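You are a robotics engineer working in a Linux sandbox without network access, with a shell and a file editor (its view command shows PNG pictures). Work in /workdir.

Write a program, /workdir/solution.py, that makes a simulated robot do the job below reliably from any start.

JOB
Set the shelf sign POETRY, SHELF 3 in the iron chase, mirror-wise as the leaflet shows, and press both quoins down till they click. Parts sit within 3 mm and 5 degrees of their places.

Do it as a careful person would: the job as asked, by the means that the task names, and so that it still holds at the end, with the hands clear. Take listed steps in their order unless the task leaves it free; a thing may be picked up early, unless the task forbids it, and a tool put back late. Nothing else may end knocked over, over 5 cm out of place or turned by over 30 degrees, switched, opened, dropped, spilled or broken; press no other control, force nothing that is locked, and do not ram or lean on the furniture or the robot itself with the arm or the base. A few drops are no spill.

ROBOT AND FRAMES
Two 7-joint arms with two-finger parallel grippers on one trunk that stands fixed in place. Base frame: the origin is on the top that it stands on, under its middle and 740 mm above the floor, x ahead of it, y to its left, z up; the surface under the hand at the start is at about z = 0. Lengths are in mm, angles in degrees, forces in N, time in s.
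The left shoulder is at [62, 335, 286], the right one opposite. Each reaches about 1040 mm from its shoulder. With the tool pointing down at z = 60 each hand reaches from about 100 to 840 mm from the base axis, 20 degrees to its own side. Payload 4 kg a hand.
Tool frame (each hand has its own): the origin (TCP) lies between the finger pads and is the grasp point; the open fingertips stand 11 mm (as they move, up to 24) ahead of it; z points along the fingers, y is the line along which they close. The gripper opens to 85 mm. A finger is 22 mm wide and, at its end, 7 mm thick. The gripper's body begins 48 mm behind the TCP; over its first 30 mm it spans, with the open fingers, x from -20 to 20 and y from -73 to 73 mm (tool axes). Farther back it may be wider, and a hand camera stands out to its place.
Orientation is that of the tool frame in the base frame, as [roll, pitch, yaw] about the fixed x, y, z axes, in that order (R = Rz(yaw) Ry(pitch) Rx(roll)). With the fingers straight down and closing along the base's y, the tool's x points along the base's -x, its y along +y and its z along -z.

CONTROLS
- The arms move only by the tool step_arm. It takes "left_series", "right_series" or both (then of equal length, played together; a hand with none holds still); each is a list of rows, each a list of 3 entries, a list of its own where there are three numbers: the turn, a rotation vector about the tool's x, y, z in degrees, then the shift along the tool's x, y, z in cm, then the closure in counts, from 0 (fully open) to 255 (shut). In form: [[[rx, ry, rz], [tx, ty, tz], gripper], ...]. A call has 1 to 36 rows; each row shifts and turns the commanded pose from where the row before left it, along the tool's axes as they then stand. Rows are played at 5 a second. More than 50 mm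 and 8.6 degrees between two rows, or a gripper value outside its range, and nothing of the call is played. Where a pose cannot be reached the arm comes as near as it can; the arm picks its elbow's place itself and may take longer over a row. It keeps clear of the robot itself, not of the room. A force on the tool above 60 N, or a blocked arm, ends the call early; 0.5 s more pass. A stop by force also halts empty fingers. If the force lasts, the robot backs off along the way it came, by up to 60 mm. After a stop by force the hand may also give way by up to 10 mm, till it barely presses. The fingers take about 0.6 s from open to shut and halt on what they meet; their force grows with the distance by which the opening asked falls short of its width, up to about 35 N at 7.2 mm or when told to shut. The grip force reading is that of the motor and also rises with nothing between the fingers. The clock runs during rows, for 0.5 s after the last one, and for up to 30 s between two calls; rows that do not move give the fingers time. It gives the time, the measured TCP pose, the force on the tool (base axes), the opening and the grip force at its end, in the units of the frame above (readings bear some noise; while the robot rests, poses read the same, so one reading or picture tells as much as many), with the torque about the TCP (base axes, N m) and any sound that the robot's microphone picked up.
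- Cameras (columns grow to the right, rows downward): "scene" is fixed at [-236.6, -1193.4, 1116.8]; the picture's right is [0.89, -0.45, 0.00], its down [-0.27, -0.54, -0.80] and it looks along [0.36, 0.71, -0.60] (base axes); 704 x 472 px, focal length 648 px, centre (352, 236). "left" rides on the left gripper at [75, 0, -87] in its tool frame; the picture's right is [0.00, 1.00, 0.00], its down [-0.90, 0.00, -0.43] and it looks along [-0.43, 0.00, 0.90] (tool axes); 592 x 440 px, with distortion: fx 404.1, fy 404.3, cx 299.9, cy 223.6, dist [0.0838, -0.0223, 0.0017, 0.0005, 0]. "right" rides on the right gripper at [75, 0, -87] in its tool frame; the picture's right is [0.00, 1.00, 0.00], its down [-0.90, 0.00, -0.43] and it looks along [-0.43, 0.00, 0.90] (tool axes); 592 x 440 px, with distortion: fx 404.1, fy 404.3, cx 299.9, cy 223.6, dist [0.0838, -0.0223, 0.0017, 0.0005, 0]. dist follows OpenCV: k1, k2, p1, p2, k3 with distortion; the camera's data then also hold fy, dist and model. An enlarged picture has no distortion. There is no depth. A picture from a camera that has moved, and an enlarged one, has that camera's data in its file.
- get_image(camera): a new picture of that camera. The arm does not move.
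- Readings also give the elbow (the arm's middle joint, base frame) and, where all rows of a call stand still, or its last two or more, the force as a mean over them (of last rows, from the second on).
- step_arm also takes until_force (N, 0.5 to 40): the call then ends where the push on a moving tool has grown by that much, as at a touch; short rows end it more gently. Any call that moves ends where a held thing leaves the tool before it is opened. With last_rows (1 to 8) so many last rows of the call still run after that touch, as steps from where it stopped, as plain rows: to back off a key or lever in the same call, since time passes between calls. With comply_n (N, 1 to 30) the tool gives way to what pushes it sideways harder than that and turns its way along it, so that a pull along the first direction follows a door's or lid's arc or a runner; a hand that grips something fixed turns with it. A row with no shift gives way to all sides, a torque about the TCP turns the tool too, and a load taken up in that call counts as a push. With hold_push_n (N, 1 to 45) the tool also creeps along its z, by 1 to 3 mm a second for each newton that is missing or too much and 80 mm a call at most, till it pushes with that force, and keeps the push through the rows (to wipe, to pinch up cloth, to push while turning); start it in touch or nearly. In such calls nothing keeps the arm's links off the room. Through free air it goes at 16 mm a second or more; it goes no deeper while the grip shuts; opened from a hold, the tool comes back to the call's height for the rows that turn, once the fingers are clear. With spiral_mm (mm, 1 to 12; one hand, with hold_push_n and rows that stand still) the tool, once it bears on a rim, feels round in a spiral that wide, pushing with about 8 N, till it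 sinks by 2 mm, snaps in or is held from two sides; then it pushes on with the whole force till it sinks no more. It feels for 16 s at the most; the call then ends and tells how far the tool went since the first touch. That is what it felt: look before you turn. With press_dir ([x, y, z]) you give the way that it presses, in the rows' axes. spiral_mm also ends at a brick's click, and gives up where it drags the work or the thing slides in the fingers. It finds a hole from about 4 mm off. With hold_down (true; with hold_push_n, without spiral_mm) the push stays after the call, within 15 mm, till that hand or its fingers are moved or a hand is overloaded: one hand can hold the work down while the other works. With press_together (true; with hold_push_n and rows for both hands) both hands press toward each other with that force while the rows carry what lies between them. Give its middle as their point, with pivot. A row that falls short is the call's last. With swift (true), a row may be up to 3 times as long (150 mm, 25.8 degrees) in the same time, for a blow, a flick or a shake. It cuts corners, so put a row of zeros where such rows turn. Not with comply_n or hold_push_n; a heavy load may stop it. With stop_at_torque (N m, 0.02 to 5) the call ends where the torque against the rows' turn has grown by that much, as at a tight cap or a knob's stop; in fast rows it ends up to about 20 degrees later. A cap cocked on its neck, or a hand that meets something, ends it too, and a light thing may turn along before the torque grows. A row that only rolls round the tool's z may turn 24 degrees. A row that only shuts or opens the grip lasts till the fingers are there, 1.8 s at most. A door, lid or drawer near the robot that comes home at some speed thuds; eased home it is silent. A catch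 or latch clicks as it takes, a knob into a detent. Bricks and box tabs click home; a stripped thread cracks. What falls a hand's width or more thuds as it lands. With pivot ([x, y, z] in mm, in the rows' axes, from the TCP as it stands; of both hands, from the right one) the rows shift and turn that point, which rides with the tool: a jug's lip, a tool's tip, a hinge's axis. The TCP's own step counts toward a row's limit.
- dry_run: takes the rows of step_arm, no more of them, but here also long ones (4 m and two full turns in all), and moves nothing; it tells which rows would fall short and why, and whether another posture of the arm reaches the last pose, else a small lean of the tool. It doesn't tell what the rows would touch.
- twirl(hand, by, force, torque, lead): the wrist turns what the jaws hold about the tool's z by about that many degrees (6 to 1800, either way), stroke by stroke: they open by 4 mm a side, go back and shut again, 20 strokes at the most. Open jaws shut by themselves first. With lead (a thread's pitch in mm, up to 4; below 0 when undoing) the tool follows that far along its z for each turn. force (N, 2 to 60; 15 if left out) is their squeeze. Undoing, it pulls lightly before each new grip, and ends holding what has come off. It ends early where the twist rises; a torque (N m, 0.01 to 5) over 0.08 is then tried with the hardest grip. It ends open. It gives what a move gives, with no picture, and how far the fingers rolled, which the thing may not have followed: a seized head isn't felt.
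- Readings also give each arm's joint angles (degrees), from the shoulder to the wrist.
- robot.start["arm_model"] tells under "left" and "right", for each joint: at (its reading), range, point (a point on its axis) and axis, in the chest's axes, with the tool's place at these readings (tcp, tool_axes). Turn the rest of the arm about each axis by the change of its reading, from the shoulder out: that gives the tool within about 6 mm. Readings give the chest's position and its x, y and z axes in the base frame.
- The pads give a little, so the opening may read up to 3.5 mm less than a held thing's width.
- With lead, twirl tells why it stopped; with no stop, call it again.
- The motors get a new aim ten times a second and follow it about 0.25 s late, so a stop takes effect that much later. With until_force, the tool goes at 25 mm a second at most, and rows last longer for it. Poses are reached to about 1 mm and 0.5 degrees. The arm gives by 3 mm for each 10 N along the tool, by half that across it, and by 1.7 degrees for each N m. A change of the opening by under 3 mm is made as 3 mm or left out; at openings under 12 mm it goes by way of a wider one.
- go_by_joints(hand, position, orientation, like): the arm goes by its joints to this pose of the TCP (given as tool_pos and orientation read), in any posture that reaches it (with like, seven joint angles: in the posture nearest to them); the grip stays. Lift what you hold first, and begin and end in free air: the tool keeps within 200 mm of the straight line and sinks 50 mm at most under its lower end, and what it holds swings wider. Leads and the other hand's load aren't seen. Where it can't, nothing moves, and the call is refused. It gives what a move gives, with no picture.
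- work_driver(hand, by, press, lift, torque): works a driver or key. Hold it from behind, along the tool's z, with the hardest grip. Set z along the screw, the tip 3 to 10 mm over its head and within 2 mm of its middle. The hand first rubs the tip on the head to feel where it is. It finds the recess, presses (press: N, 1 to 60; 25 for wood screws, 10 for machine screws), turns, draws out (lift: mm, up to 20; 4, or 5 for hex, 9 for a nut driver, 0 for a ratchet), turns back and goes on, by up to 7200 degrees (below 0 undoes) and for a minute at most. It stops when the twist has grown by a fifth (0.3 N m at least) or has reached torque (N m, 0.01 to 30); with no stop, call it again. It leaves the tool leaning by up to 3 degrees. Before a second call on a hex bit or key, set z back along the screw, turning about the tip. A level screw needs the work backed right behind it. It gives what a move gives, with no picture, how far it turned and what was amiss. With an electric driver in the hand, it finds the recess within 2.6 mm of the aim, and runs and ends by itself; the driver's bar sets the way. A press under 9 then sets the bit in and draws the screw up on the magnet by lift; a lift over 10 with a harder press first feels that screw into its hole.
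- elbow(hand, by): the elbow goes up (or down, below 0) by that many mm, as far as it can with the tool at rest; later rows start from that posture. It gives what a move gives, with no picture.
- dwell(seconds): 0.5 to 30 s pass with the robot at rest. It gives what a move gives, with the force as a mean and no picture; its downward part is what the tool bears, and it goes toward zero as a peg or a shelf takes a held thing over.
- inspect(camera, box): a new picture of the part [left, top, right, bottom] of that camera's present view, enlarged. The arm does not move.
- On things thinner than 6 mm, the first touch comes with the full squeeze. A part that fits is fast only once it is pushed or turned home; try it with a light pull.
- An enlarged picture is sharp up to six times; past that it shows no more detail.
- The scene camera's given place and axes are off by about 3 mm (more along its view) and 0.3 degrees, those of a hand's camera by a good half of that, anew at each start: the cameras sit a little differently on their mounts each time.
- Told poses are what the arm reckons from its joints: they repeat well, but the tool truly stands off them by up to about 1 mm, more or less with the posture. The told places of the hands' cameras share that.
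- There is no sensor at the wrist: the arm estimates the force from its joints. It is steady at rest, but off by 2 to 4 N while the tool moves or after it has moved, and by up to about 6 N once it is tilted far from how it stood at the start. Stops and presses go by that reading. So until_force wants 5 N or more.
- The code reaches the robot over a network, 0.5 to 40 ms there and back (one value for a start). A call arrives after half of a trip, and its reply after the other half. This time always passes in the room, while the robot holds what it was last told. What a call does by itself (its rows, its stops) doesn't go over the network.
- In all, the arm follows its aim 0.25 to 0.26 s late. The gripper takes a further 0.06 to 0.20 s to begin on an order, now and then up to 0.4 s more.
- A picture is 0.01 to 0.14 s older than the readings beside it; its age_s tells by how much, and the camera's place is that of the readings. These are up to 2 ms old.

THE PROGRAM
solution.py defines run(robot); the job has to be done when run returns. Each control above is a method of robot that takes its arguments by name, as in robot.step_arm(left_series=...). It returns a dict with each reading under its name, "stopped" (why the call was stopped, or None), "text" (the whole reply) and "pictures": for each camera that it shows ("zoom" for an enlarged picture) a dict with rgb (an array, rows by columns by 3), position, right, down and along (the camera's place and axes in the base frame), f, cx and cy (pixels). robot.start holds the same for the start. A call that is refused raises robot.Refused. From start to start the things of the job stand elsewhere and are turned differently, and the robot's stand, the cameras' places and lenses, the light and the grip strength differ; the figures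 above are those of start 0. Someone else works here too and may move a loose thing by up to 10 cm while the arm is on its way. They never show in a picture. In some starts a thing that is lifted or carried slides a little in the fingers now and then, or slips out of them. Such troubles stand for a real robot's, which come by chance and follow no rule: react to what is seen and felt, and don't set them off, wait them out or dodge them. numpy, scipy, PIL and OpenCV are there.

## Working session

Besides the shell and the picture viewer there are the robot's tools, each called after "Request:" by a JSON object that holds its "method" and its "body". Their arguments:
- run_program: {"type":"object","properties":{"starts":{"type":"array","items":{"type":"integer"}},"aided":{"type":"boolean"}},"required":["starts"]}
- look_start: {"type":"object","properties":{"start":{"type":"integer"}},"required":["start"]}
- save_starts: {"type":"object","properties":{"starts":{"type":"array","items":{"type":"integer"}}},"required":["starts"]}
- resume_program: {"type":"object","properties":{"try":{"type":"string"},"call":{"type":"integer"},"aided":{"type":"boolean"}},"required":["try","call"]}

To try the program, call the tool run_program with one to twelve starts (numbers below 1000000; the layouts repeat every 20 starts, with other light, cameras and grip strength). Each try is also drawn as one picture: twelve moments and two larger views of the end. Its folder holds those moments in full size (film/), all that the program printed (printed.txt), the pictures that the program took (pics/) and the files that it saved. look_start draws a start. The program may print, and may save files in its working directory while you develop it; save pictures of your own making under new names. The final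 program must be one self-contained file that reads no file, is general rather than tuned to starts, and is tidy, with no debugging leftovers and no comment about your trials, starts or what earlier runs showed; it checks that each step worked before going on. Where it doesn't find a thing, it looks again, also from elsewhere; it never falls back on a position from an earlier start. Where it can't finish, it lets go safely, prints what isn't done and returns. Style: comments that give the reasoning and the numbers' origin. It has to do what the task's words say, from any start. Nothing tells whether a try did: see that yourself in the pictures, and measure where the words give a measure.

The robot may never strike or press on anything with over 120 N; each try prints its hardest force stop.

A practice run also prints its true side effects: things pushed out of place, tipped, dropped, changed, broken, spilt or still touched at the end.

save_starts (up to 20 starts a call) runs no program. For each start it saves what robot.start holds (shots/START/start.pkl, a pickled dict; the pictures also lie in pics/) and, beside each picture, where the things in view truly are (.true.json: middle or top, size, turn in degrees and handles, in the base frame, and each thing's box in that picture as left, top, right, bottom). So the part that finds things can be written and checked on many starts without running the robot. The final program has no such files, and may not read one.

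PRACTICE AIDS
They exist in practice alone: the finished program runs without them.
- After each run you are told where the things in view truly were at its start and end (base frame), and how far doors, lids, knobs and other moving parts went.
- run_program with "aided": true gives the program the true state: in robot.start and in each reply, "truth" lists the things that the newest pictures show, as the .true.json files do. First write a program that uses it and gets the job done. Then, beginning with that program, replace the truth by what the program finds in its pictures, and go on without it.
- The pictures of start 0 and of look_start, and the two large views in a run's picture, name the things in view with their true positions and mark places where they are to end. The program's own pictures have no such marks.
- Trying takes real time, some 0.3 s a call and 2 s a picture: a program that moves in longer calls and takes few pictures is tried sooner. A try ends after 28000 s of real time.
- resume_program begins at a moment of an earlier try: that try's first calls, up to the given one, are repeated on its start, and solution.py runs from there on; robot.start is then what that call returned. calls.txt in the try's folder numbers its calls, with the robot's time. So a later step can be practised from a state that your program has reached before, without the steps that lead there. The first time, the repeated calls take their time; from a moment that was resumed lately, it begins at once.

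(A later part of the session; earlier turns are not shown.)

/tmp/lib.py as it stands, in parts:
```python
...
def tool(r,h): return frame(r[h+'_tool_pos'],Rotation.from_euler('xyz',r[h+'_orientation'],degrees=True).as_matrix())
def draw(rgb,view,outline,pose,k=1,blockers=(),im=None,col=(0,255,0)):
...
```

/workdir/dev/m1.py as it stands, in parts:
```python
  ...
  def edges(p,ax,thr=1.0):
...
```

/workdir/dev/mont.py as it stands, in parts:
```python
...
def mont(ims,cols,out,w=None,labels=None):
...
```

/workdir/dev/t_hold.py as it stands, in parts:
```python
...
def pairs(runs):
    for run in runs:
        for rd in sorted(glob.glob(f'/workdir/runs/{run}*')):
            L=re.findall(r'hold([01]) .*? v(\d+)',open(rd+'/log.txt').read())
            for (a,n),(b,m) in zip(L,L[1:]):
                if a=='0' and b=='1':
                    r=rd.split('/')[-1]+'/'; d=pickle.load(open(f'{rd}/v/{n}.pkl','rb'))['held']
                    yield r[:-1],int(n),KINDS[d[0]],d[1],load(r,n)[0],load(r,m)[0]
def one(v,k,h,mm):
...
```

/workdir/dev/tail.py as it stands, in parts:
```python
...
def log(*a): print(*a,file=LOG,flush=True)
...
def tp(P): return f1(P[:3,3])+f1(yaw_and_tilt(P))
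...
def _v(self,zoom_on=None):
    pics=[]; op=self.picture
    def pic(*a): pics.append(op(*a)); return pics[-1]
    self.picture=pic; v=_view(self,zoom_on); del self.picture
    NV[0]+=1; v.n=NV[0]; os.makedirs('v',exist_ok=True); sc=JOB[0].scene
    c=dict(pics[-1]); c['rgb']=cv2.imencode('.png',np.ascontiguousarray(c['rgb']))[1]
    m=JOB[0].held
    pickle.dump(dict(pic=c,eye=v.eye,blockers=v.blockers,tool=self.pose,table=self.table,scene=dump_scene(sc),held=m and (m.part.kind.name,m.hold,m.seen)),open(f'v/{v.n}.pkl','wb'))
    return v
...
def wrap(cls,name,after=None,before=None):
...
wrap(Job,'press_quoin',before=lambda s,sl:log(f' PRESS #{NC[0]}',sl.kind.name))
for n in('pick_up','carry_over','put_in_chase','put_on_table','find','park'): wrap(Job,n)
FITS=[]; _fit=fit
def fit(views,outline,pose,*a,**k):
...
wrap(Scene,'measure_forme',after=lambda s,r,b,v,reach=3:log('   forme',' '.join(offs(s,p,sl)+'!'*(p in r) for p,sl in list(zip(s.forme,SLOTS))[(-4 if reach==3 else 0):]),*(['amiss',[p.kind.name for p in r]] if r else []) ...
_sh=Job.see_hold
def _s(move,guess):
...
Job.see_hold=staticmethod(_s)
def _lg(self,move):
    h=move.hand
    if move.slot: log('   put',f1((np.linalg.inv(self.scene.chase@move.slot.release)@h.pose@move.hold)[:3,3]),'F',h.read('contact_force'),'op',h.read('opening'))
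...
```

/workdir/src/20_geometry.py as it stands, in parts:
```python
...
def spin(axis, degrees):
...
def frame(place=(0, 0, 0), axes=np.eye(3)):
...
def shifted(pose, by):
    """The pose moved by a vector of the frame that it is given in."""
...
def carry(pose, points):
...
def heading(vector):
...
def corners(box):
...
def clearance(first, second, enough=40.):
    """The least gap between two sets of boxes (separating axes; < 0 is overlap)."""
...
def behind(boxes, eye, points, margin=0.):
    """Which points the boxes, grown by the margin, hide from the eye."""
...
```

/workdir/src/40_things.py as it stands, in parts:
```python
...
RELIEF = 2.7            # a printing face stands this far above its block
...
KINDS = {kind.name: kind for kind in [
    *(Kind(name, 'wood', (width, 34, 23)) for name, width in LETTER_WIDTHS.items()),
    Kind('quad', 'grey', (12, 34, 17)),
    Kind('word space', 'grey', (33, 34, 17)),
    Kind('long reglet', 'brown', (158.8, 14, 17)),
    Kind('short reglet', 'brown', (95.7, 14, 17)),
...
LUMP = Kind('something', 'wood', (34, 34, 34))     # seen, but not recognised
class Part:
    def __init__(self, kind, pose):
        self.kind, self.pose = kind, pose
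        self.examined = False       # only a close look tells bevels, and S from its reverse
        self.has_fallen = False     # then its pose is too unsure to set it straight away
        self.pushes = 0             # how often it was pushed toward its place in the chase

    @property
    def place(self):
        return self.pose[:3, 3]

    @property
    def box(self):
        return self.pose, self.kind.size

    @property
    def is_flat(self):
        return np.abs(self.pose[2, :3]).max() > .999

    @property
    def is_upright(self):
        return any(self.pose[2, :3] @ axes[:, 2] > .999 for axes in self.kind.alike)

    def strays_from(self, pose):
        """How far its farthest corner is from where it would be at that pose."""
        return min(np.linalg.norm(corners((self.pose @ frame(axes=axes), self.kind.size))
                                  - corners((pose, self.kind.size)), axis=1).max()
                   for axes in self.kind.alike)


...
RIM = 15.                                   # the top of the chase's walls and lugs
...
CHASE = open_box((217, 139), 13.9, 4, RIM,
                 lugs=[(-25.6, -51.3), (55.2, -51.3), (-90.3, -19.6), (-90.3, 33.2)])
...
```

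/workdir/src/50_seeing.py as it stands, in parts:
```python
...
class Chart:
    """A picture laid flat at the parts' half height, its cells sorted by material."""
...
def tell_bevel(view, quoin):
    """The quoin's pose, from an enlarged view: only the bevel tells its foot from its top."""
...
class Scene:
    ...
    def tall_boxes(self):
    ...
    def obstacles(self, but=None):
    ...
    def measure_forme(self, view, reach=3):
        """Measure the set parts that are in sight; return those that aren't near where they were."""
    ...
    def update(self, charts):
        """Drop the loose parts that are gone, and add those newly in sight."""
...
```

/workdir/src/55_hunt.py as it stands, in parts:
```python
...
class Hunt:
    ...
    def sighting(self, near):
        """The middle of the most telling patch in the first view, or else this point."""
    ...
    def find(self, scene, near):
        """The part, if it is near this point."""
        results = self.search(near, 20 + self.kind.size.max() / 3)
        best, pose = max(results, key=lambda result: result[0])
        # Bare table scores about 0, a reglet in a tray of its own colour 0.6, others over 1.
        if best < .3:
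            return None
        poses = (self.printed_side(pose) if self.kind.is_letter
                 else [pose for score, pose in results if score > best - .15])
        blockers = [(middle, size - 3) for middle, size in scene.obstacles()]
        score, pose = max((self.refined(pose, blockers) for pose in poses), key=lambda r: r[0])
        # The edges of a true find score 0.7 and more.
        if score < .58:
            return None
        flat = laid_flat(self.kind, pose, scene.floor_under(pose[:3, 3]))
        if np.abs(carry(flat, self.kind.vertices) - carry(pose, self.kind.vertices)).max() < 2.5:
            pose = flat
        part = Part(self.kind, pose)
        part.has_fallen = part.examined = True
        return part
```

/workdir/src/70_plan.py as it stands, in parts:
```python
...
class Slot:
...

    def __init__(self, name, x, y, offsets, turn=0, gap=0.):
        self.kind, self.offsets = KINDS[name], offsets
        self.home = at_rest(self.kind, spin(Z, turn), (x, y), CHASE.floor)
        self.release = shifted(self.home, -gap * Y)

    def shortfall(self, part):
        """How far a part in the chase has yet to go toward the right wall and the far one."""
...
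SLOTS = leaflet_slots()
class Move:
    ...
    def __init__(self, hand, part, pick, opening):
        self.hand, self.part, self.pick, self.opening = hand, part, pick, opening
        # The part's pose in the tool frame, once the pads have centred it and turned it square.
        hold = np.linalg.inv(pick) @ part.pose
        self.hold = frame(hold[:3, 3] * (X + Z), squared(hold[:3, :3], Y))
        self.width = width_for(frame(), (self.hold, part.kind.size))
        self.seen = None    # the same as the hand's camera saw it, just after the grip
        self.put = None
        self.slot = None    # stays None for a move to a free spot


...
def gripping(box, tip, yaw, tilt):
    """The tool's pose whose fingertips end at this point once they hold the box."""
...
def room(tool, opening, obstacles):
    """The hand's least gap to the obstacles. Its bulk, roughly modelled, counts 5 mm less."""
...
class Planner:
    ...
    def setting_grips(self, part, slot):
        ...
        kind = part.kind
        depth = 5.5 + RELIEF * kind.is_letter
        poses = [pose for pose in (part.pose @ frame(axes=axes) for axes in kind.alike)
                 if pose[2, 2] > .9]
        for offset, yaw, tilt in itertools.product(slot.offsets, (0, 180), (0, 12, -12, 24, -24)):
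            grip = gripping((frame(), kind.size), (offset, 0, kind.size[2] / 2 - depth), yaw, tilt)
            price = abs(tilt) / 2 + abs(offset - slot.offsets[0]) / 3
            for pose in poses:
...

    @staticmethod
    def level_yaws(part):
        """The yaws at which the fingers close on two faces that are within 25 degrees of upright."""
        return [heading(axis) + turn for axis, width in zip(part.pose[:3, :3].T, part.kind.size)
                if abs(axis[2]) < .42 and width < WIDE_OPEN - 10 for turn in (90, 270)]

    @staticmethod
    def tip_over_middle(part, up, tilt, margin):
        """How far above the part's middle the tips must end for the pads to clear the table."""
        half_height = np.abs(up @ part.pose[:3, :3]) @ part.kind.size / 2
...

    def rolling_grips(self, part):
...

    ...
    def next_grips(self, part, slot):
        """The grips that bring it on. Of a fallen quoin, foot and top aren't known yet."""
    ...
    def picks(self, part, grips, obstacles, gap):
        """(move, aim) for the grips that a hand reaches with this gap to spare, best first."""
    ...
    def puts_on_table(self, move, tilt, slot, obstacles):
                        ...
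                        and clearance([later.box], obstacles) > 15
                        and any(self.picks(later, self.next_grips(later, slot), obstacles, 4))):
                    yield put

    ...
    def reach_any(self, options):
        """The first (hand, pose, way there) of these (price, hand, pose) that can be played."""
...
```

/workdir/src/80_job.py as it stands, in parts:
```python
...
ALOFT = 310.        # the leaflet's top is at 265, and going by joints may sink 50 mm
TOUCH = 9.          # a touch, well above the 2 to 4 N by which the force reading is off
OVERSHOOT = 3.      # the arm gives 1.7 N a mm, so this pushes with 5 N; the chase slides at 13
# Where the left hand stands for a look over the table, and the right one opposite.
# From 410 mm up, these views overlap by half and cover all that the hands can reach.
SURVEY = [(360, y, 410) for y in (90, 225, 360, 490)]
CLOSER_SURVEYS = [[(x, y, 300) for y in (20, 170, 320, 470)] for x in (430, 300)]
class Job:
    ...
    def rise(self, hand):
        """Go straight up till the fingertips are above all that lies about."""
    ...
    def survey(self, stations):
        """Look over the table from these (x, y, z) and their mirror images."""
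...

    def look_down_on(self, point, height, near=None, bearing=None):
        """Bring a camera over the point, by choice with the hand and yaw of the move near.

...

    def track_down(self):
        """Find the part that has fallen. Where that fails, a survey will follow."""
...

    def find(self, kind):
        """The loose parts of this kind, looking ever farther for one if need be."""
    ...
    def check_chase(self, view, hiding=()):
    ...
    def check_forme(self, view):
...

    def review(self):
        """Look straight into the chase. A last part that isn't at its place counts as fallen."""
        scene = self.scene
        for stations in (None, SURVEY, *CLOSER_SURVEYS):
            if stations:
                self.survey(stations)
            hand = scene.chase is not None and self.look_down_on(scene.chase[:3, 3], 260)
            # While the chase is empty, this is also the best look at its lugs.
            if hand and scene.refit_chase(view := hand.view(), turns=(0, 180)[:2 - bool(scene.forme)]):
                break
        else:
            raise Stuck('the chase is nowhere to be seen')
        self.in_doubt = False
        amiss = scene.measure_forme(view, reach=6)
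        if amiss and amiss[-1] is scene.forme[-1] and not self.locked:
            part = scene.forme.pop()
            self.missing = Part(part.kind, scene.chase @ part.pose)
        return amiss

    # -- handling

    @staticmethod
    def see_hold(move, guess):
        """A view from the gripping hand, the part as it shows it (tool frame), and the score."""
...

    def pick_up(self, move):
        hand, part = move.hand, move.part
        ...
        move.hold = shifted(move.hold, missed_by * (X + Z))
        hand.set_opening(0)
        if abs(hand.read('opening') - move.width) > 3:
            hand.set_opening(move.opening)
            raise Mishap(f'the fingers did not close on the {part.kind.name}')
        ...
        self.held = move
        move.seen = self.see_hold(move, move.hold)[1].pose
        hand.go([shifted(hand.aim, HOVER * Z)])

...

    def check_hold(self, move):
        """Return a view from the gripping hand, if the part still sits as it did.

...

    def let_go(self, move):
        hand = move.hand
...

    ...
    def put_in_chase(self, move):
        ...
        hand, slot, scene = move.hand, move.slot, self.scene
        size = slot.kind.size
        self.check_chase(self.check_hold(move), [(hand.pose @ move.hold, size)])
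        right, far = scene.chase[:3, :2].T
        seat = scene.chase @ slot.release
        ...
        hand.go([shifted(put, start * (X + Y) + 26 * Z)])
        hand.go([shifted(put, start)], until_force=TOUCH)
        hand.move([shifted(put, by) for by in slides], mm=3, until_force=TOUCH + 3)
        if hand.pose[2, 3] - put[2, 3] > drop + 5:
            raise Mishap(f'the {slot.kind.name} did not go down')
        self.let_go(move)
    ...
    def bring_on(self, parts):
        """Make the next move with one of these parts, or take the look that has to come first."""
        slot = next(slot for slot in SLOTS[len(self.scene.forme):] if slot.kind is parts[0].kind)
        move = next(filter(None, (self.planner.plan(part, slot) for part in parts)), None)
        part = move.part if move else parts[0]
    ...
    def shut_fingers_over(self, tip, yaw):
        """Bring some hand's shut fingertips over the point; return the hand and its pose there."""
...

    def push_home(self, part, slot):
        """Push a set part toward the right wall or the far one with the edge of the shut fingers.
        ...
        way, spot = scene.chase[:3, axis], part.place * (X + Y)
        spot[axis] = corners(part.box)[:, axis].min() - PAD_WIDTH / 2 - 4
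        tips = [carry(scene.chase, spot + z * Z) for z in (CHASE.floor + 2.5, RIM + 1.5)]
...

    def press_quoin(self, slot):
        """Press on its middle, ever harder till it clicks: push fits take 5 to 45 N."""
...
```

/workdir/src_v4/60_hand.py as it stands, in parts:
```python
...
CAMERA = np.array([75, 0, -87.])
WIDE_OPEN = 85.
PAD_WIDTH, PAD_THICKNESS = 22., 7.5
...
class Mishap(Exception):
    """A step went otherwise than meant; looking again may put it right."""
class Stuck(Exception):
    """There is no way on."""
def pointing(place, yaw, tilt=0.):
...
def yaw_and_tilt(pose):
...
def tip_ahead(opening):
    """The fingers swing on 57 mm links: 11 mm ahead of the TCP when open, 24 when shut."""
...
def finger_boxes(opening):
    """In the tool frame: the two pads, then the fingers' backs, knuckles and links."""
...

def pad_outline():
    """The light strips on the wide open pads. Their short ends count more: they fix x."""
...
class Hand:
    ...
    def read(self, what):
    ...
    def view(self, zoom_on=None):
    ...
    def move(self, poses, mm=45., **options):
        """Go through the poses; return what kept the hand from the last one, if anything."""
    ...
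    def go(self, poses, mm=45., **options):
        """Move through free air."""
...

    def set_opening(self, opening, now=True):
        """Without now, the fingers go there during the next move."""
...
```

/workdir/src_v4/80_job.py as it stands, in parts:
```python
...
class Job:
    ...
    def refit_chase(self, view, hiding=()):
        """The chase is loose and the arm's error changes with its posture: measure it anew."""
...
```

```bash
cd /workdir/dev && sed -i "s#r=rd.split('/')\[-1\]+'/'#r=rd.split('/')[-1]#; s#yield r\[:-1\]#yield r#" t_hold.py && python3 t_hold.py 023
```

```text
0:12 quad -0.9 0.74 | 1.3 0.77 <<      0:17 P -0.4 0.77 | -0.1 0.75           0:22 O -0.1 0.65 | -0.2 0.76           0:45 E -0.3 0.65 | 2.3 0.75 <<      
0:50 T -0.4 0.74 | -0.1 0.69           0:55 R -0.1 0.57 | -0.3 0.60           0:84 Y -0.6 0.69 | 0.1 0.71            0:89 quad -0.4 0.81 | 1.3 0.83 <<   
0:94 long 0.1 0.86 | -0.1 0.89         0:134 S -0.2 0.75 | 0.4 0.77           0:139 H -0.4 0.61 | -0.3 0.75          0:144 E -0.4 0.60 | -0.2 0.64       
0:149 L -0.2 0.76 | 0.1 0.81           0:154 F 0.3 0.63 | 1.0 0.75 <<         0:159 word -0.1 0.76 | 0.2 0.81        0:164 3 -0.3 0.67 | -0.8 0.70 <<    
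0:169 long -0.7 0.88 | -0.3 0.87       0:174 shor -0.2 0.81 | 0.3 0.85        0:184 blue 0.1 0.82 | 0.2 0.83         0:194 red  -0.0 0.80 | -0.3 0.83    
0:200 red  0.1 0.80 | -0.2 0.84        0:206 red  -0.0 0.81 | 0.1 0.83        0:212 red  -0.1 0.79 | -0.3 0.83       0:218 red  0.1 0.79 | 0.0 0.84      
0:224 red  -0.0 0.81 | -0.3 0.83       23:12 quad -0.8 0.88 | -0.1 0.68       23:17 P -0.3 0.66 | 0.0 0.76           23:22 O -0.1 0.60 | 0.0 0.77        
23:27 E -0.3 0.70 | -0.3 0.77          23:32 T 0.2 0.72 | -0.1 0.76           23:39 R -0.7 0.56 | -0.1 0.63          23:44 Y 0.0 0.69 | 0.0 0.74         
23:49 quad -0.4 0.78 | 0.1 0.83        23:54 long -1.5 0.87 | 0.1 0.89        23:61 S -0.5 0.58 | 0.0 0.74           23:66 H -0.1 0.70 | -0.3 0.73       
23:71 E -0.9 0.65 | 0.3 0.77           23:76 L -0.2 0.79 | 0.1 0.79           23:84 F -0.3 0.52 | 0.3 0.54           23:89 word -0.6 0.71 | 0.2 0.82     
23:94 3 -0.6 0.58 | 0.3 0.72           23:99 long -0.3 0.77 | -0.1 0.84       25:12 quad -0.4 0.73 | 0.3 0.80        25:17 P -0.5 0.62 | 0.3 0.80        
25:22 O -0.3 0.71 | -0.2 0.67          25:27 E -0.1 0.61 | 0.3 0.80           25:32 T -0.1 0.78 | 0.1 0.65           25:37 R -0.5 0.62 | -0.2 0.43       
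25:42 R -0.7 0.61 | -0.3 0.42          25:47 R -0.3 0.62 | 0.0 0.42           25:52 R 0.2 0.62 | -0.4 0.43           25:57 R -0.2 0.63 | -0.2 0.43       
25:62 R -0.1 0.61 | 0.1 0.41           25:67 R -0.5 0.62 | -0.1 0.42          25:72 R -0.3 0.64 | 0.0 0.44           25:77 R -0.5 0.63 | 0.0 0.44        
25:82 R -0.3 0.63 | -0.1 0.42          28:12 quad -0.1 0.78 | 0.1 0.78        28:17 P 0.1 0.75 | -0.2 0.75           28:22 O 0.2 0.65 | 0.1 0.79         
28:27 E 0.3 0.71 | -0.2 0.56           28:32 T 0.1 0.57 | 0.1 0.69            28:37 R -0.4 0.56 | -0.1 0.55          28:45 Y -0.1 0.57 | -0.1 0.79       
28:53 quad 0.3 0.79 | 0.3 0.82         28:58 long 1.0 0.85 | 3.0 0.89 <<      28:65 S -0.1 0.61 | 0.2 0.61           28:70 H -0.4 0.54 | 0.3 0.70        
28:75 E -0.6 0.57 | 0.2 0.58           28:80 L -0.3 0.61 | 0.2 0.52           28:85 F 0.0 0.63 | 0.0 0.56            28:90 word 0.5 0.78 | 0.3 0.79      
28:95 3 0.1 0.76 | -0.2 0.75           28:100 long -0.1 0.87 | -0.4 0.87      28:105 long -0.6 0.88 | 0.2 0.87       28:110 long -0.2 0.83 | -0.3 0.86   
28:115 long -0.4 0.78 | 0.1 0.87       28:123 long -0.2 0.69 | 0.1 0.83       28:128 shor -0.2 0.80 | 0.5 0.86       28:133 shor 0.1 0.77 | 0.7 0.84 <<  
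28:143 blue -0.0 0.78 | 0.2 0.81    
```

```bash
cd /workdir/dev && python3 - <<'EOF'
from t_hold import *
ims=[];labs=[]
for r,n,k,h,v0,v1 in pairs(['023_start0','023_start28']):
    if (r,n) in (('023_start0',12),('023_start0',45),('023_start0',89),('023_start28',58)):
        h0,_,_=one(v0,k,h,2)
        for v in (v0,v1):
            im=draw(v.rgb,v,k.outline,v.tool@h0,2); ims.append(im[400:820,400:800].copy() if n!=58 else cv2.resize(im[0:880,180:1020],(400,420))); labs.append(f'{n} {k.name}')
mont(ims,4,'/workdir/view/a.png',labels=labs)
EOF
grep -A5 -E "hold1 (quad v13|E v46|quad v90|F v155|3 v165)" ../runs/023_start0/log.txt | grep -E "hold1|put|forme" | cut -c1-150
```

```text
   hold1 quad v13 0.77 d (0.1 1.9) 1.3 stray 2.0
   put (-1.5 0.0 2.6) F [-4.7, 4.7, 2.9] op 34.1
   forme qu(-0.5 -0.3 0.3).88
   hold1 E v46 0.77 d (1.0 2.4) -0.7 stray 2.8
   put (-1.4 0.1 4.1) F [-6.5, 7.0, 10.1] op 34.1
   forme qu(-0.2 0.3 0.2).90 P(-0.1 0.4 -0.2).79 O(-0.4 0.2 0.5).77 E(-1.3 0.3 0.7).79
   hold1 quad v90 0.84 d (0.6 1.1) 0.6 stray 1.4
   put (0.3 -0.0 2.5) F [-4.1, 2.1, 1.6] op 34.1
   forme T(1.8 -0.0 0.4).69 R(1.9 0.1 0.1).73 Y(1.6 -0.2 0.0).73 qu(0.6 -0.1 0.1).86
   hold1 F v155 0.76 d (0.4 1.3) 0.5 stray 1.5
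   put (-0.7 0.0 3.7) F [-5.4, 5.7, 0.9] op 34.1
   forme H(-0.4 -0.0 -0.0).71 E(-0.3 -0.0 -0.1).77 L(-0.4 -0.1 -0.1).75 F(-1.0 -0.1 -0.0).77
   hold1 3 v165 0.70 d (-0.3 -0.9) -0.1 stray 1.0
   put (0.2 -0.5 3.8) F [-4.3, 3.5, -0.2] op 34.1
   forme L(1.5 -0.1 0.3).74 F(1.2 -0.1 0.3).75 wo(0.9 -0.4 0.6).91 3(0.0 -0.1 0.3).80
```

View /workdir/view/a.png

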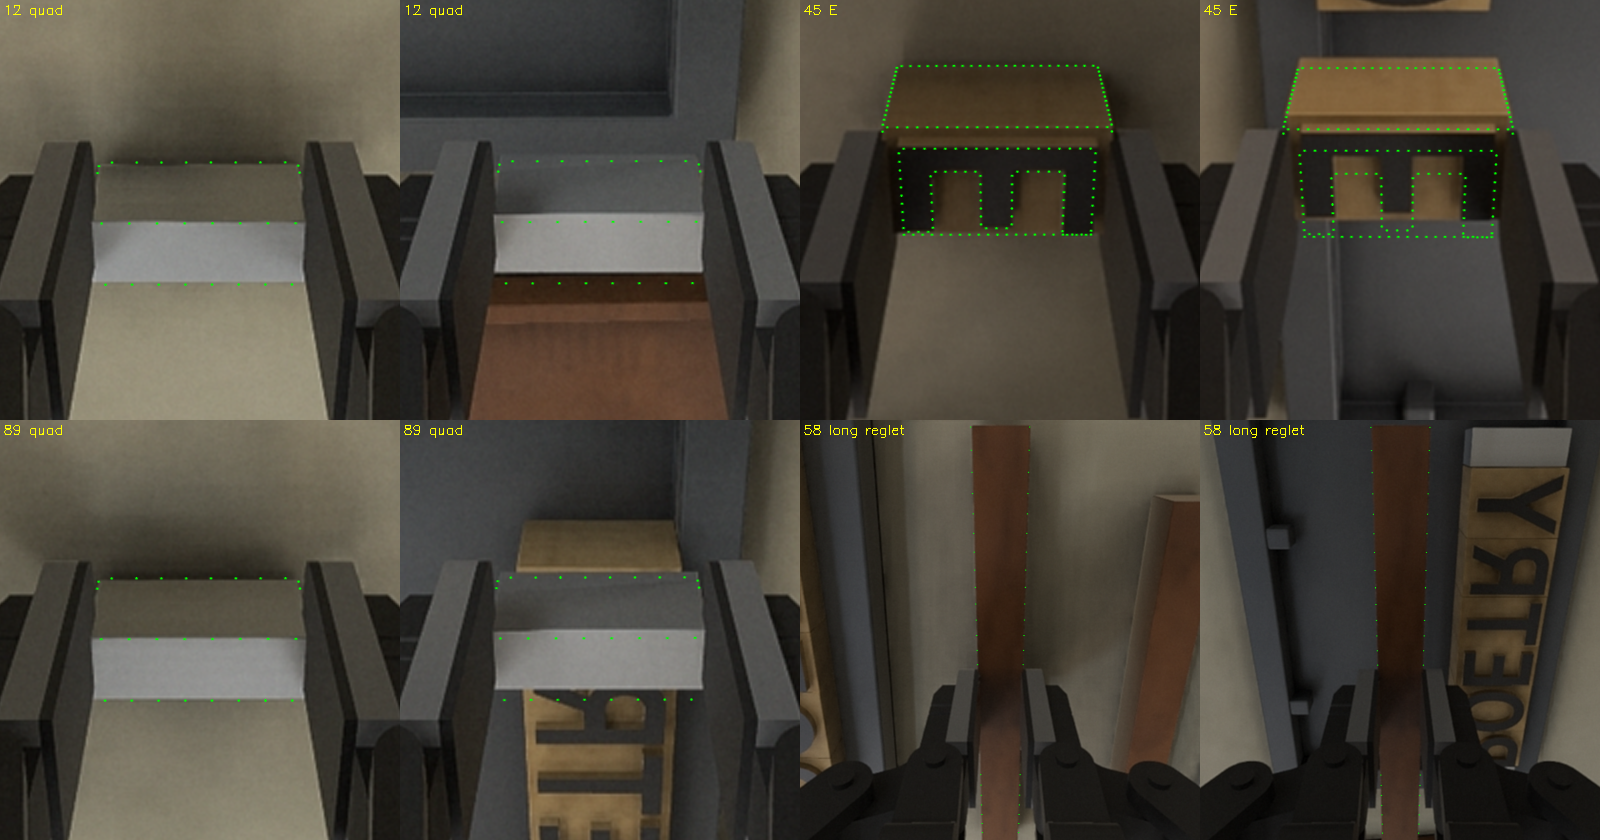

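```bash
cd /workdir && python3 - <<'EOF'
def sub(path, old, new):
    s=open(path).read()
    assert s.count(old)==1, (path, s.count(old), old[:60])
    open(path,'w').write(s.replace(old,new))
def between(path,a,b,new):
    s=open(path).read(); i=s.index(a); j=s.index(b,i); open(path,'w').write(s[:i]+new+s[j:])
J='src/80_job.py'; P='src/70_plan.py'; H='src/60_hand.py'
sub(H,'''def pad_outline():''','''def in_sight(points):
    """Which points of the tool frame the camera shows, past the open fingers.

    It looks 25.5 degrees off the tool's z. The limits leave 16 px at the picture's edges.
    """
    x, y, z = np.moveaxis((points - CAMERA) @ spin(Y, -25.5), -1, 0)
    return ((np.abs(x) < .5 * z) & (np.abs(y) < .69 * z)
            & ~behind(finger_boxes(WIDE_OPEN), CAMERA, points, 3))


def pad_outline():''')
between(J,'    def look_down_on(','    def track_down(','''    def look_down_on(self, box, height, near=None, bearing=None):
        """Bring a camera over the box, by choice with the hand and yaw of the move near.

        With a bearing, it looks from that side, 30 degrees off the vertical.
        Return the hand, or None if neither gets there.
        """
        if bearing is None:
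            asides = [0 * X] + [spin(Z, turn) @ X * .4 for turn in range(0, 360, 60)]
        else:
            asides = [spin(Z, bearing + turn) @ X * .6 for turn in (0, -25, 25)]
        middle, options = box[0][:3, 3], []
        points = np.vstack([middle, corners(box)])
        for aside, hand in itertools.product(asides, self.hands):
            eye = middle * (X + Y) + (aside + Z) * height
            if behind(self.scene.tall_boxes(), eye, middle[None], 20).any():
                continue
            for turn, tilt in itertools.product(range(-180, 180, 30), (25, 16, 8, -5, 45)):
                yaw = turn + yaw_and_tilt(near.pick if near else hand.aim)[0]
                pose = pointing(eye, yaw, tilt) @ frame(-CAMERA)
                shown = in_sight(carry(np.linalg.inv(pose), points))
                # All in sight comes first, then the asked direction, then the least way to go.
                if shown[0]:
                    options.append((20 * (~shown).sum() + 12 * (aside is not asides[0])
                                    + 12 * bool(near and near.hand is not hand)
                                    + abs(turn) / 20 + abs(tilt - 22) / 5, hand, pose))
        found = self.planner.reach_any(options)
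        if found is None:
            return None
        hand, _, way = found
        hand.set_opening(WIDE_OPEN, now=False)
        hand.parked = False
        hand.go(way)
        return hand

    def examine(self, part, near=None):
        """Look at a part from close by, and recognise it afresh. Failing that, look round it."""
        scene = self.scene
        known = [other for other in scene.loose if other is not part]
        if part.has_fallen or part.kind.is_letter and not part.is_upright:
            scene.loose, self.missing = known, part
            return
        for height in (max(175, 1.7 * part.kind.size.max()), OVERVIEW):
            hand = self.look_down_on(part.box, height, near)
            scene.loose = [other for other in scene.loose if other is not part]
            if hand is None:
                continue
            scene.update([Chart(hand.view(), hand.table, part.place, .8 * height, height / 250)])
            found = [new for new in scene.loose
                     if new not in known and np.linalg.norm((new.place - part.place)[:2]) < 35]
            for new in found:
                new.examined = True
                if new.kind.is_quoin:
                    new.pose = tell_bevel(hand.view(zoom_on=new.box), new)
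            if any(new.kind is not LUMP for new in found):
                break

    def hunt(self, kind, place):
        """A part that has fallen near the place, sought from high up and then from four sides."""
        scene, known = self.scene, list(self.scene.loose)
        hand = self.look_down_on((frame(place), np.array([140, 140, 0])), OVERVIEW)
        if hand is None:
            return None
        views = [(hand.view(), hand.table)]
        # Letters that the surveys missed must not be taken for it. But whatever else
        # is new in this view may be the fallen part, misjudged.
        scene.update([Chart(*views[0], place, 240, 1.25)])
        scene.loose = [part for part in scene.loose if part in known or not (
            part.kind in (kind, LUMP) or part.kind.material == kind.material != 'wood')]
        near = Hunt(scene, kind, views, place).sighting(place)
        # From 205 mm up, the fingers clear a part that lies on top of the letters.
        length, facing = kind.size.max(), yaw_and_tilt(hand.aim)[0]
        for bearing in facing + np.arange(0, 360, 90):
            hand = self.look_down_on((frame(near), np.array([length, length, 20])),
                                     max(205, 1.7 * length), bearing=bearing)
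            if hand:
                views.append((hand.view(), hand.table))
        return Hunt(scene, kind, views, near).find(scene, near)

''')
sub(J,'''TOUCH = 9. ''','''OVERVIEW = 330.     # a camera this high shows 150 mm all round: farther than things get moved
TOUCH = 9. ''')
between(J,'    def review(','    # -- handling','''    def review(self):
        """Look straight into the chase. A last part that isn't at its place counts as fallen."""
        scene = self.scene
        # While the chase is empty, this is also the best look at which way its lugs lie.
        turns = (0,) if scene.forme else (0, 180)
        for stations in (None, SURVEY, *CLOSER_SURVEYS):
            if stations:
                self.survey(stations)
            if scene.chase is not None:
                hand = self.look_down_on((scene.chase, np.append(CHASE.size, 0)), 280)
                if hand and scene.refit_chase(view := hand.view(), turns=turns):
                    break
        else:
            raise Stuck('the chase is nowhere to be seen')
        self.in_doubt = False
        amiss = scene.measure_forme(view, reach=6)
        if amiss and amiss[-1] is scene.forme[-1] and not self.locked:
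            part = scene.forme.pop()
            self.missing = Part(part.kind, scene.chase @ part.pose)

''')
between(J,'    @staticmethod\n    def see_hold(','    def pick_up(','')
sub(J,'''        move.seen = self.see_hold(move, move.hold)[1].pose
''','')
between(J,'    def check_hold(','    def let_go(','''    @staticmethod
    def check_hold(move, view):
        """A part may have slid down in the fingers. The camera tells that to within 1.5 mm."""
        tool = move.hand.pose
        pose, _ = fit([view], move.part.kind.outline, tool @ move.hold, [(False, Z, 5)])
        if pose[2, 3] < (tool @ move.hold)[2, 3] - 1.5:
            move.hold = np.linalg.inv(tool) @ pose

''')
sub(J,'''        size = slot.kind.size
        self.check_chase(self.check_hold(move), [(hand.pose @ move.hold, size)])
''','''        size, view = slot.kind.size, hand.view()
        self.check_hold(move, view)
        self.check_chase(view, [(hand.pose @ move.hold, size)])
''')
sub(J,'''        hand.go([shifted(put, start)], until_force=TOUCH)
        hand.move([shifted(put, by) for by in slides], mm=3, until_force=TOUCH + 3)
        if hand.pose[2, 3] - put[2, 3] > drop + 5:
''','''        if stopped := hand.move([shifted(put, start)], until_force=TOUCH):
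            # A touch a little early is the floor: the part has slid. Walls are 11 mm higher.
            early = hand.pose[2, 3] - put[2, 3] - start[2]
            if early > 5 or not hand.grips(move.width):
                raise Mishap(f'the {slot.kind.name} stopped on its way down: {stopped}')
            put = shifted(put, (early + .5) * Z)
        hand.move([shifted(put, by) for by in slides], mm=3, until_force=TOUCH + 3)
        if hand.pose[2, 3] - put[2, 3] > drop + 5:
''')
sub(J,'''        hand.set_opening(0)
        if abs(hand.read('opening') - move.width) > 3:
''','''        hand.set_opening(0)
        if not hand.grips(move.width):
''')
sub(H,'''    def set_opening(self''','''    def grips(self, width):
        """The pads give, so the opening may read up to 3.5 mm less than the width."""
        return -3.5 < self.read('opening') - width < 2.5

    def set_opening(self''')
sub(P,'''        self.seen = None    # the same as the hand's camera saw it, just after the grip
''','')
sub('src/55_hunt.py','''score 0.7 and more.
        if score < .58:''','''score 0.65 and more.
        if score < .55:''')

# deeper grips where only the rim is in the way
sub(P,'''    def __init__(self, name, x, y, offsets, turn=0, gap=0.):
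        self.kind, self.offsets = KINDS[name], offsets
''','''    def __init__(self, name, x, y, offsets, turn=0, gap=0.):
        self.kind, self.offsets = KINDS[name], offsets
        # How far under its top the fingertips go. They have to stay above what is beside it,
        # so a deeper grip means a higher drop. Beside the first line there is only the rim.
        self.depth = 5.5 + (RELIEF + 3 * (y > 20)) * self.kind.is_letter
''')
sub(P,'''        depth = 5.5 + RELIEF * kind.is_letter
''','')
sub(P,'''            grip = gripping((frame(), kind.size), (offset, 0, kind.size[2] / 2 - depth), yaw, tilt)
''','''            tip = (offset, 0, kind.size[2] / 2 - slot.depth)
            grip = gripping((frame(), kind.size), tip, yaw, tilt)
''')
sub(P,'''                        and any(self.picks(later, self.next_grips(later, slot), obstacles, 4))):''','''                        and (later.needs_tipping or any(
                            self.picks(later, self.next_grips(later, slot), obstacles, 4)))):''')
sub('src/40_things.py','''    def strays_from(''','''    @property
    def needs_tipping(self):
        """A reglet on its side: it is too long to be gripped by its ends and rolled."""
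        return self.kind.material == 'brown' and abs(self.pose[2, 1]) > .999

    def strays_from(''')
sub(J,'''        slot = next(slot for slot in SLOTS[len(self.scene.forme):] if slot.kind is parts[0].kind)
''','''        if parts[0].needs_tipping and parts[0].examined and self.tip_over(parts[0]):
            return
        slot = next(slot for slot in SLOTS[len(self.scene.forme):] if slot.kind is parts[0].kind)
''')
sub(J,'''    def push_home(self''','''    def push(self, tip, way, stroke):
        """Lower the shut fingertips to the point, and go through the stroke's offsets from there."""
        hand, start = self.shut_fingers_over(tip, heading(way))
        hand.go([shifted(start, 28 * Z)])
        hand.go([start], until_force=TOUCH)
        hand.move([shifted(start, by) for by in stroke], mm=4, until_force=TOUCH + 3)
        hand.go([shifted(hand.pose, -4 * way)])
        self.rise(hand)
        return hand

    def has_room_at(self, tip, way):
        return room(pointing(tip + tip_ahead(0) * Z, heading(way)), 0, self.scene.obstacles()) > 1.4

    def tip_over(self, part):
        """Tip a reglet up from its side, if there is room; return whether there was.

        Its upper edge rises 8 mm till it topples. A push that rises with it doesn't bind.
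        """
        _, thickness, width = part.kind.size
        for way in (part.pose[:3, 2], -part.pose[:3, 2]):
            tip = part.place - way * (width / 2 + PUSH_BACK) + (2.5 - thickness / 2) * Z
            tipped = frame(part.place + way * (width + thickness) / 2 + (width - thickness) / 2 * Z,
                           spin(np.cross(Z, way), 90) @ part.pose[:3, :3])
            landing = [(shifted(tipped, 6 * way + 3 * Z), part.kind.size)]
            if self.has_room_at(tip, way) and clearance(landing, self.scene.obstacles(but=part)) > 2:
                part.examined = False
                self.push(tip, way, [4 * way, 22 * way + 14 * Z])
                part.pose, part.has_fallen = tipped, False
                return True
        return False

    def push_home(self''')
between(J,'        spot[axis] = corners(','    def press_quoin(','''        spot[axis] = corners(part.box)[:, axis].min() - PUSH_BACK
        for z in (CHASE.floor + 2.5, RIM + 1.5):
            tip = carry(scene.chase, spot + z * Z)
            if self.has_room_at(tip, way):
                hand = self.push(tip, way, [way * (4 + short[axis] + OVERSHOOT)])
                part.pose = shifted(slot.home, (part.pose - slot.home)[:3, 3] * np.eye(3)[1 - axis])
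                self.check_forme(hand.view())
                return

''')
sub(J,'''# Where the left hand stands''','''PUSH_BACK = PAD_WIDTH / 2 + 4       # a push begins with the pads' edge 4 mm short of the part
# Where the left hand stands''')

T='dev/tail.py'
between(T,'_sh=Job.see_hold','def _lg(','''wrap(Job,'carry_over',before=lambda s,move:log(' pick',f'#{NC[0]} v{NV[0]}',move.hand.name,tp(move.pick),'->',tp(move.put),'slot' if move.slot else 'spot','op',move.hand.read('opening'),f'w{move.width:.1f}','fit',FITS[-1]))
wrap(Job,'tip_over',after=lambda s,r,b,p:log(f' TIP #{NC[0]}',r))
_ch=Job.check_hold
def _c(move,view):
    P=move.hand.pose@move.hold; p,sc=_fit([view],move.part.kind.outline,P,[(False,Z,5)]); _ch(move,view)
    log('   hold',move.part.kind.name[:5],f'v{view.n}',f'{sc:.2f}',f'sag {(P-p)[2,3]:.1f}')
Job.check_hold=staticmethod(_c)
''')
sub(T,'m.hold,m.seen)','m.hold)')
sub(T,"('pick_up','carry_over',","('pick_up',")
EOF
cat > dev/exp_tip.py <<'EOF'

def run(robot):
    job=Job(robot); sc=job.scene
    for name in ('long reglet','short reglet'):
      for k in range(4):
        try:
            part=job.find(KINDS[name])[0]
            if not part.examined: job.examine(part); part=job.find(KINDS[name])[0]
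            if part.is_upright:
                way=part.pose[:3,1]*(1 if k%2 else -1)
                for way in (way,-way):
                    tip=part.place-way*(7+PUSH_BACK)-6*Z
                    if job.has_room_at(tip,way): break
                else: log('no room'); break
                job.push(tip,way,[4*way,20*way+12*Z]); part.pose=shifted(part.pose,15*way); job.examine(part)
                part=job.find(KINDS[name])[0]
            log('CASE',name,'needs',part.needs_tipping)
            if part.needs_tipping:
                job.tip_over(part); job.examine(part)
        except Mishap as e: log('skip',e)
EOF
python3 dev/build.py dev/tail.py dev/exp_tip.py; ls runs/023_start25/s | sort -n | head -4; echo /workdir/runs/023_start25/s/$(ls runs/023_start25/s | sort -n | sed -n 2p) | tee dev/resume.txt
```

```text
2169 lines
0.pkl
25.pkl
31.pkl
49.pkl
/workdir/runs/023_start25/s/25.pkl
```

```bash
cd /workdir && cat dev/resume.txt && cat dev/exp_tip.py && wc -l src/* && cat dev/tail.py
```

```text
/workdir/runs/023_start25/s/25.pkl

def run(robot):
    job=Job(robot); sc=job.scene
    for name in ('long reglet','short reglet'):
      for k in range(4):
        try:
            part=job.find(KINDS[name])[0]
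            if not part.examined: job.examine(part); part=job.find(KINDS[name])[0]
            if part.is_upright:
                way=part.pose[:3,1]*(1 if k%2 else -1)
                for way in (way,-way):
                    tip=part.place-way*(7+PUSH_BACK)-6*Z
                    if job.has_room_at(tip,way): break
                else: log('no room'); break
                job.push(tip,way,[4*way,20*way+12*Z]); part.pose=shifted(part.pose,15*way); job.examine(part)
                part=job.find(KINDS[name])[0]
            log('CASE',name,'needs',part.needs_tipping)
            if part.needs_tipping:
                job.tip_over(part); job.examine(part)
        except Mishap as e: log('skip',e)
    18 src/10_head.py
    89 src/20_geometry.py
   161 src/30_view.py
   165 src/40_things.py
   380 src/50_seeing.py
   201 src/55_hunt.py
   263 src/60_hand.py
   258 src/70_plan.py
   509 src/80_job.py
  2044 total
# ---- dev tail
import pickle, os, time, glob, sys, traceback
np.set_printoptions(suppress=True,precision=1,linewidth=200)
LOG=open('log.txt','w'); NV=[0]; NC=[0]; T0=time.time(); JOB=[]; STAGE=[-1]
def log(*a): print(*a,file=LOG,flush=True)
def f1(v): return '('+' '.join(f'{x:.1f}' for x in np.ravel(v))+')'
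def pp(P): return f1(P[:3,3])+f'h{heading(P[:3,0]):.1f}'+('' if P[2,2]>.999 else 'up'+f1(P[:3,2]))
def tp(P): return f1(P[:3,3])+f1(yaw_and_tilt(P))
class Spy:
    def __init__(s,r): s._r=r; s.start=r.start; s.Refused=r.Refused; s.t=r.start['time_s']
    def __getattr__(s,n):
        def f(**k):
            r=getattr(s._r,n)(**k); NC[0]+=1
            if n=='step_arm':
                s.t=r['time_s']; h='left' if 'left_series' in k else 'right'
                ex={a:b for a,b in r.items() if not a.startswith(('left','right','chest','text','time','pict','stopped','truth'))}
                if r['stopped'] or ex: log(f'   #{NC[0]} t{s.t} STOP',h,(r['stopped'] or '').replace('the force on the tool changed by as much as was asked','touch').split(';')[0],ex or '',r[h+'_tool_pos'],r[h+'_contact_force'],r[h+'_opening'])
            if n=='go_by_joints' and r['stopped']: log('   GBJ',r['text'][:200])
            if n=='dry_run' and 'every row is in reach' not in r['text']: log('   dry',r['text'][:160])
            return r
        return f
_view=Hand.view
def _v(self,zoom_on=None):
    pics=[]; op=self.picture
    def pic(*a): pics.append(op(*a)); return pics[-1]
    self.picture=pic; v=_view(self,zoom_on); del self.picture
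    NV[0]+=1; v.n=NV[0]; os.makedirs('v',exist_ok=True); sc=JOB[0].scene
    c=dict(pics[-1]); c['rgb']=cv2.imencode('.png',np.ascontiguousarray(c['rgb']))[1]
    m=JOB[0].held
    pickle.dump(dict(pic=c,eye=v.eye,blockers=v.blockers,tool=self.pose,table=self.table,scene=dump_scene(sc),held=m and (m.part.kind.name,m.hold)),open(f'v/{v.n}.pkl','wb'))
    return v
Hand.view=_v
def dump_scene(sc): return dict(chase=sc.chase,leaflet=sc.leaflet,trays=list(sc.trays),loose=[(p.kind.name,p.pose,p.examined) for p in sc.loose],fallen=[p.has_fallen for p in sc.loose],forme=[(p.kind.name,p.pose) for p in sc.forme])
def wrap(cls,name,after=None,before=None):
    f=getattr(cls,name)
    def g(self,*a,**k):
        b=before(self,*a,**k) if before else None
        try: r=f(self,*a,**k)
        except (Mishap,Stuck) as e:
            if not getattr(e,'told',0): log(f'  !! {name} #{NC[0]} v{NV[0]}',type(e).__name__,e); e.told=1
            raise
        if after: after(self,r,b,*a,**k)
        return r
    setattr(cls,name,g)
def save(self):
    n=len(self.scene.forme)
    if not self.held:
        os.makedirs('s',exist_ok=True); ms=self.missing
        pickle.dump(dict(scene=dump_scene(self.scene),hands=[(h.aim,h.counts,h.parked,h.eye,h.table) for h in self.hands],job=(ms and (ms.kind.name,ms.pose),self.in_doubt,[SLOTS.index(s) for s in self.locked])),open(f's/{NC[0]}.pkl','wb'))
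    if n!=STAGE[0]:
        STAGE[0]=n; log(f'== {n} {SLOTS[n].kind.name if n<20 else "press"} call {NC[0]} t {self.hands[0].robot.t} real {time.time()-T0:.0f}')
wrap(Job,'step',before=save)
wrap(Job,'survey',after=lambda s,r,b,*a:log(' survey',f'v{NV[0]}','chase',None if s.scene.chase is None else pp(s.scene.chase),'trays',len(s.scene.trays),len(s.scene.loose),' '.join(p.kind.name[:5]+'(%d,%d)'%tuple(p.place[:2]) for p in s.scene.loose)))
wrap(Job,'examine',before=lambda s,p,*a:list(s.scene.loose),after=lambda s,r,b,p,*a:log(' exam',f'v{NV[0]}',p.kind.name,pp(p.pose),'->',[q.kind.name+pp(q.pose)+'*'*q.examined for q in s.scene.loose if q not in b],'gone',[q.kind.name for q in b if q not in s.scene.loose and q is not p]))
wrap(Job,'hunt',before=lambda s,*a:(NC[0],NV[0]),after=lambda s,r,b,k,pl:log(f' HUNT #{b[0]} v{b[1]+1}-{NV[0]}',k.name,f1(pl),'->',r and pp(r.pose),FITS[-1]))
wrap(Job,'push_home',before=lambda s,p,sl:log(f' PUSH #{NC[0]}',p.kind.name,f1(sl.shortfall(p))))
wrap(Job,'put_back',before=lambda s:log(f' BACK #{NC[0]}'))
wrap(Job,'review',before=lambda s:log(f' REVIEW #{NC[0]}'))
wrap(Job,'press_quoin',before=lambda s,sl:log(f' PRESS #{NC[0]}',sl.kind.name))
for n in('pick_up','put_in_chase','put_on_table','find','park'): wrap(Job,n)
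FITS=[]; _fit=fit
def fit(views,outline,pose,*a,**k):
    p,s=_fit(views,outline,pose,*a,**k); FITS.append(f'{s:.2f}'+f1((p-pose)[:2,3])+f'{angle_between(p,pose):.1f}'); SC[id(outline),tuple(np.round(p[:2,3],3))]=s; return p,s
SC={}
wrap(Scene,'refit_chase',after=lambda s,r,b,v,*a,turns=(0,):log('   chase',f'v{v.n}',*FITS[-len(turns):]))
def offs(sc,p,sl):
    s=SC.get((id(p.kind.outline),tuple(np.round((sc.chase@p.pose)[:2,3],3))))
    return p.kind.name[:2]+f1([*(p.pose-sl.home)[:2,3],(wrapped(heading(p.pose[:3,0])-heading(sl.home[:3,0]))+90)%180-90])+('' if s is None else f'{s:.2f}'[1:])
wrap(Scene,'measure_forme',after=lambda s,r,b,v,reach=3:log('   forme',' '.join(offs(s,p,sl)+'!'*(p in r) for p,sl in list(zip(s.forme,SLOTS))[(-4 if reach==3 else 0):]),*(['amiss',[p.kind.name for p in r]] if r else [])))
wrap(Job,'carry_over',before=lambda s,move:log(' pick',f'#{NC[0]} v{NV[0]}',move.hand.name,tp(move.pick),'->',tp(move.put),'slot' if move.slot else 'spot','op',move.hand.read('opening'),f'w{move.width:.1f}','fit',FITS[-1]))
wrap(Job,'tip_over',after=lambda s,r,b,p:log(f' TIP #{NC[0]}',r))
_ch=Job.check_hold
def _c(move,view):
    P=move.hand.pose@move.hold; p,sc=_fit([view],move.part.kind.outline,P,[(False,Z,5)]); _ch(move,view)
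    log('   hold',move.part.kind.name[:5],f'v{view.n}',f'{sc:.2f}',f'sag {(P-p)[2,3]:.1f}')
Job.check_hold=staticmethod(_c)
def _lg(self,move):
    h=move.hand
    if move.slot: log('   put',f1((np.linalg.inv(self.scene.chase@move.slot.release)@h.pose@move.hold)[:3,3]),'F',h.read('contact_force'),'op',h.read('opening'))
wrap(Job,'let_go',before=_lg)
def _fin(self):
    log(f'== END call {NC[0]} t {self.hands[0].robot.t} real {time.time()-T0:.0f} locked {len(self.locked)}')
wrap(Job,'wind_up',before=_fin)
_init=Job.__init__
def _i(self,robot):
    _init(self,Spy(robot)); JOB[:]=[self]
    if robot.start['time_s']>0:
        d=pickle.load(open(open('/workdir/dev/resume.txt').read().strip(),'rb')); sc=self.scene; q=d['scene']
        sc.chase,sc.leaflet,sc.trays=q['chase'],q['leaflet'],q['trays']
        for k,(n,P,e) in enumerate(q['loose']): sc.loose.append(Part(KINDS.get(n,LUMP),P)); sc.loose[-1].examined=e; sc.loose[-1].has_fallen=q.get('fallen',[0]*99)[k]
        sc.forme=[Part(KINDS[n],P) for n,P in q['forme']]
        for h,x in zip(self.hands,d['hands']): h.aim,h.counts,h.parked,h.eye,h.table=x
        ms,self.in_doubt,lk=d.get('job',(None,False,[])); self.missing=ms and Part(KINDS[ms[0]],ms[1]); self.locked=[SLOTS[k] for k in lk]
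Job.__init__=_i

_mv=Hand.move
def _m(self,poses,*a,**k):
    r=_mv(self,poses,*a,**k)
    if r=='it fell short': log('   SHORT',self.name,'want',tp(poses[-1]),'got',tp(self.pose),'j',self.read('joint angles'),self.readings['text'][:200].replace('\n','|'))
    return r
Hand.move=_m
```

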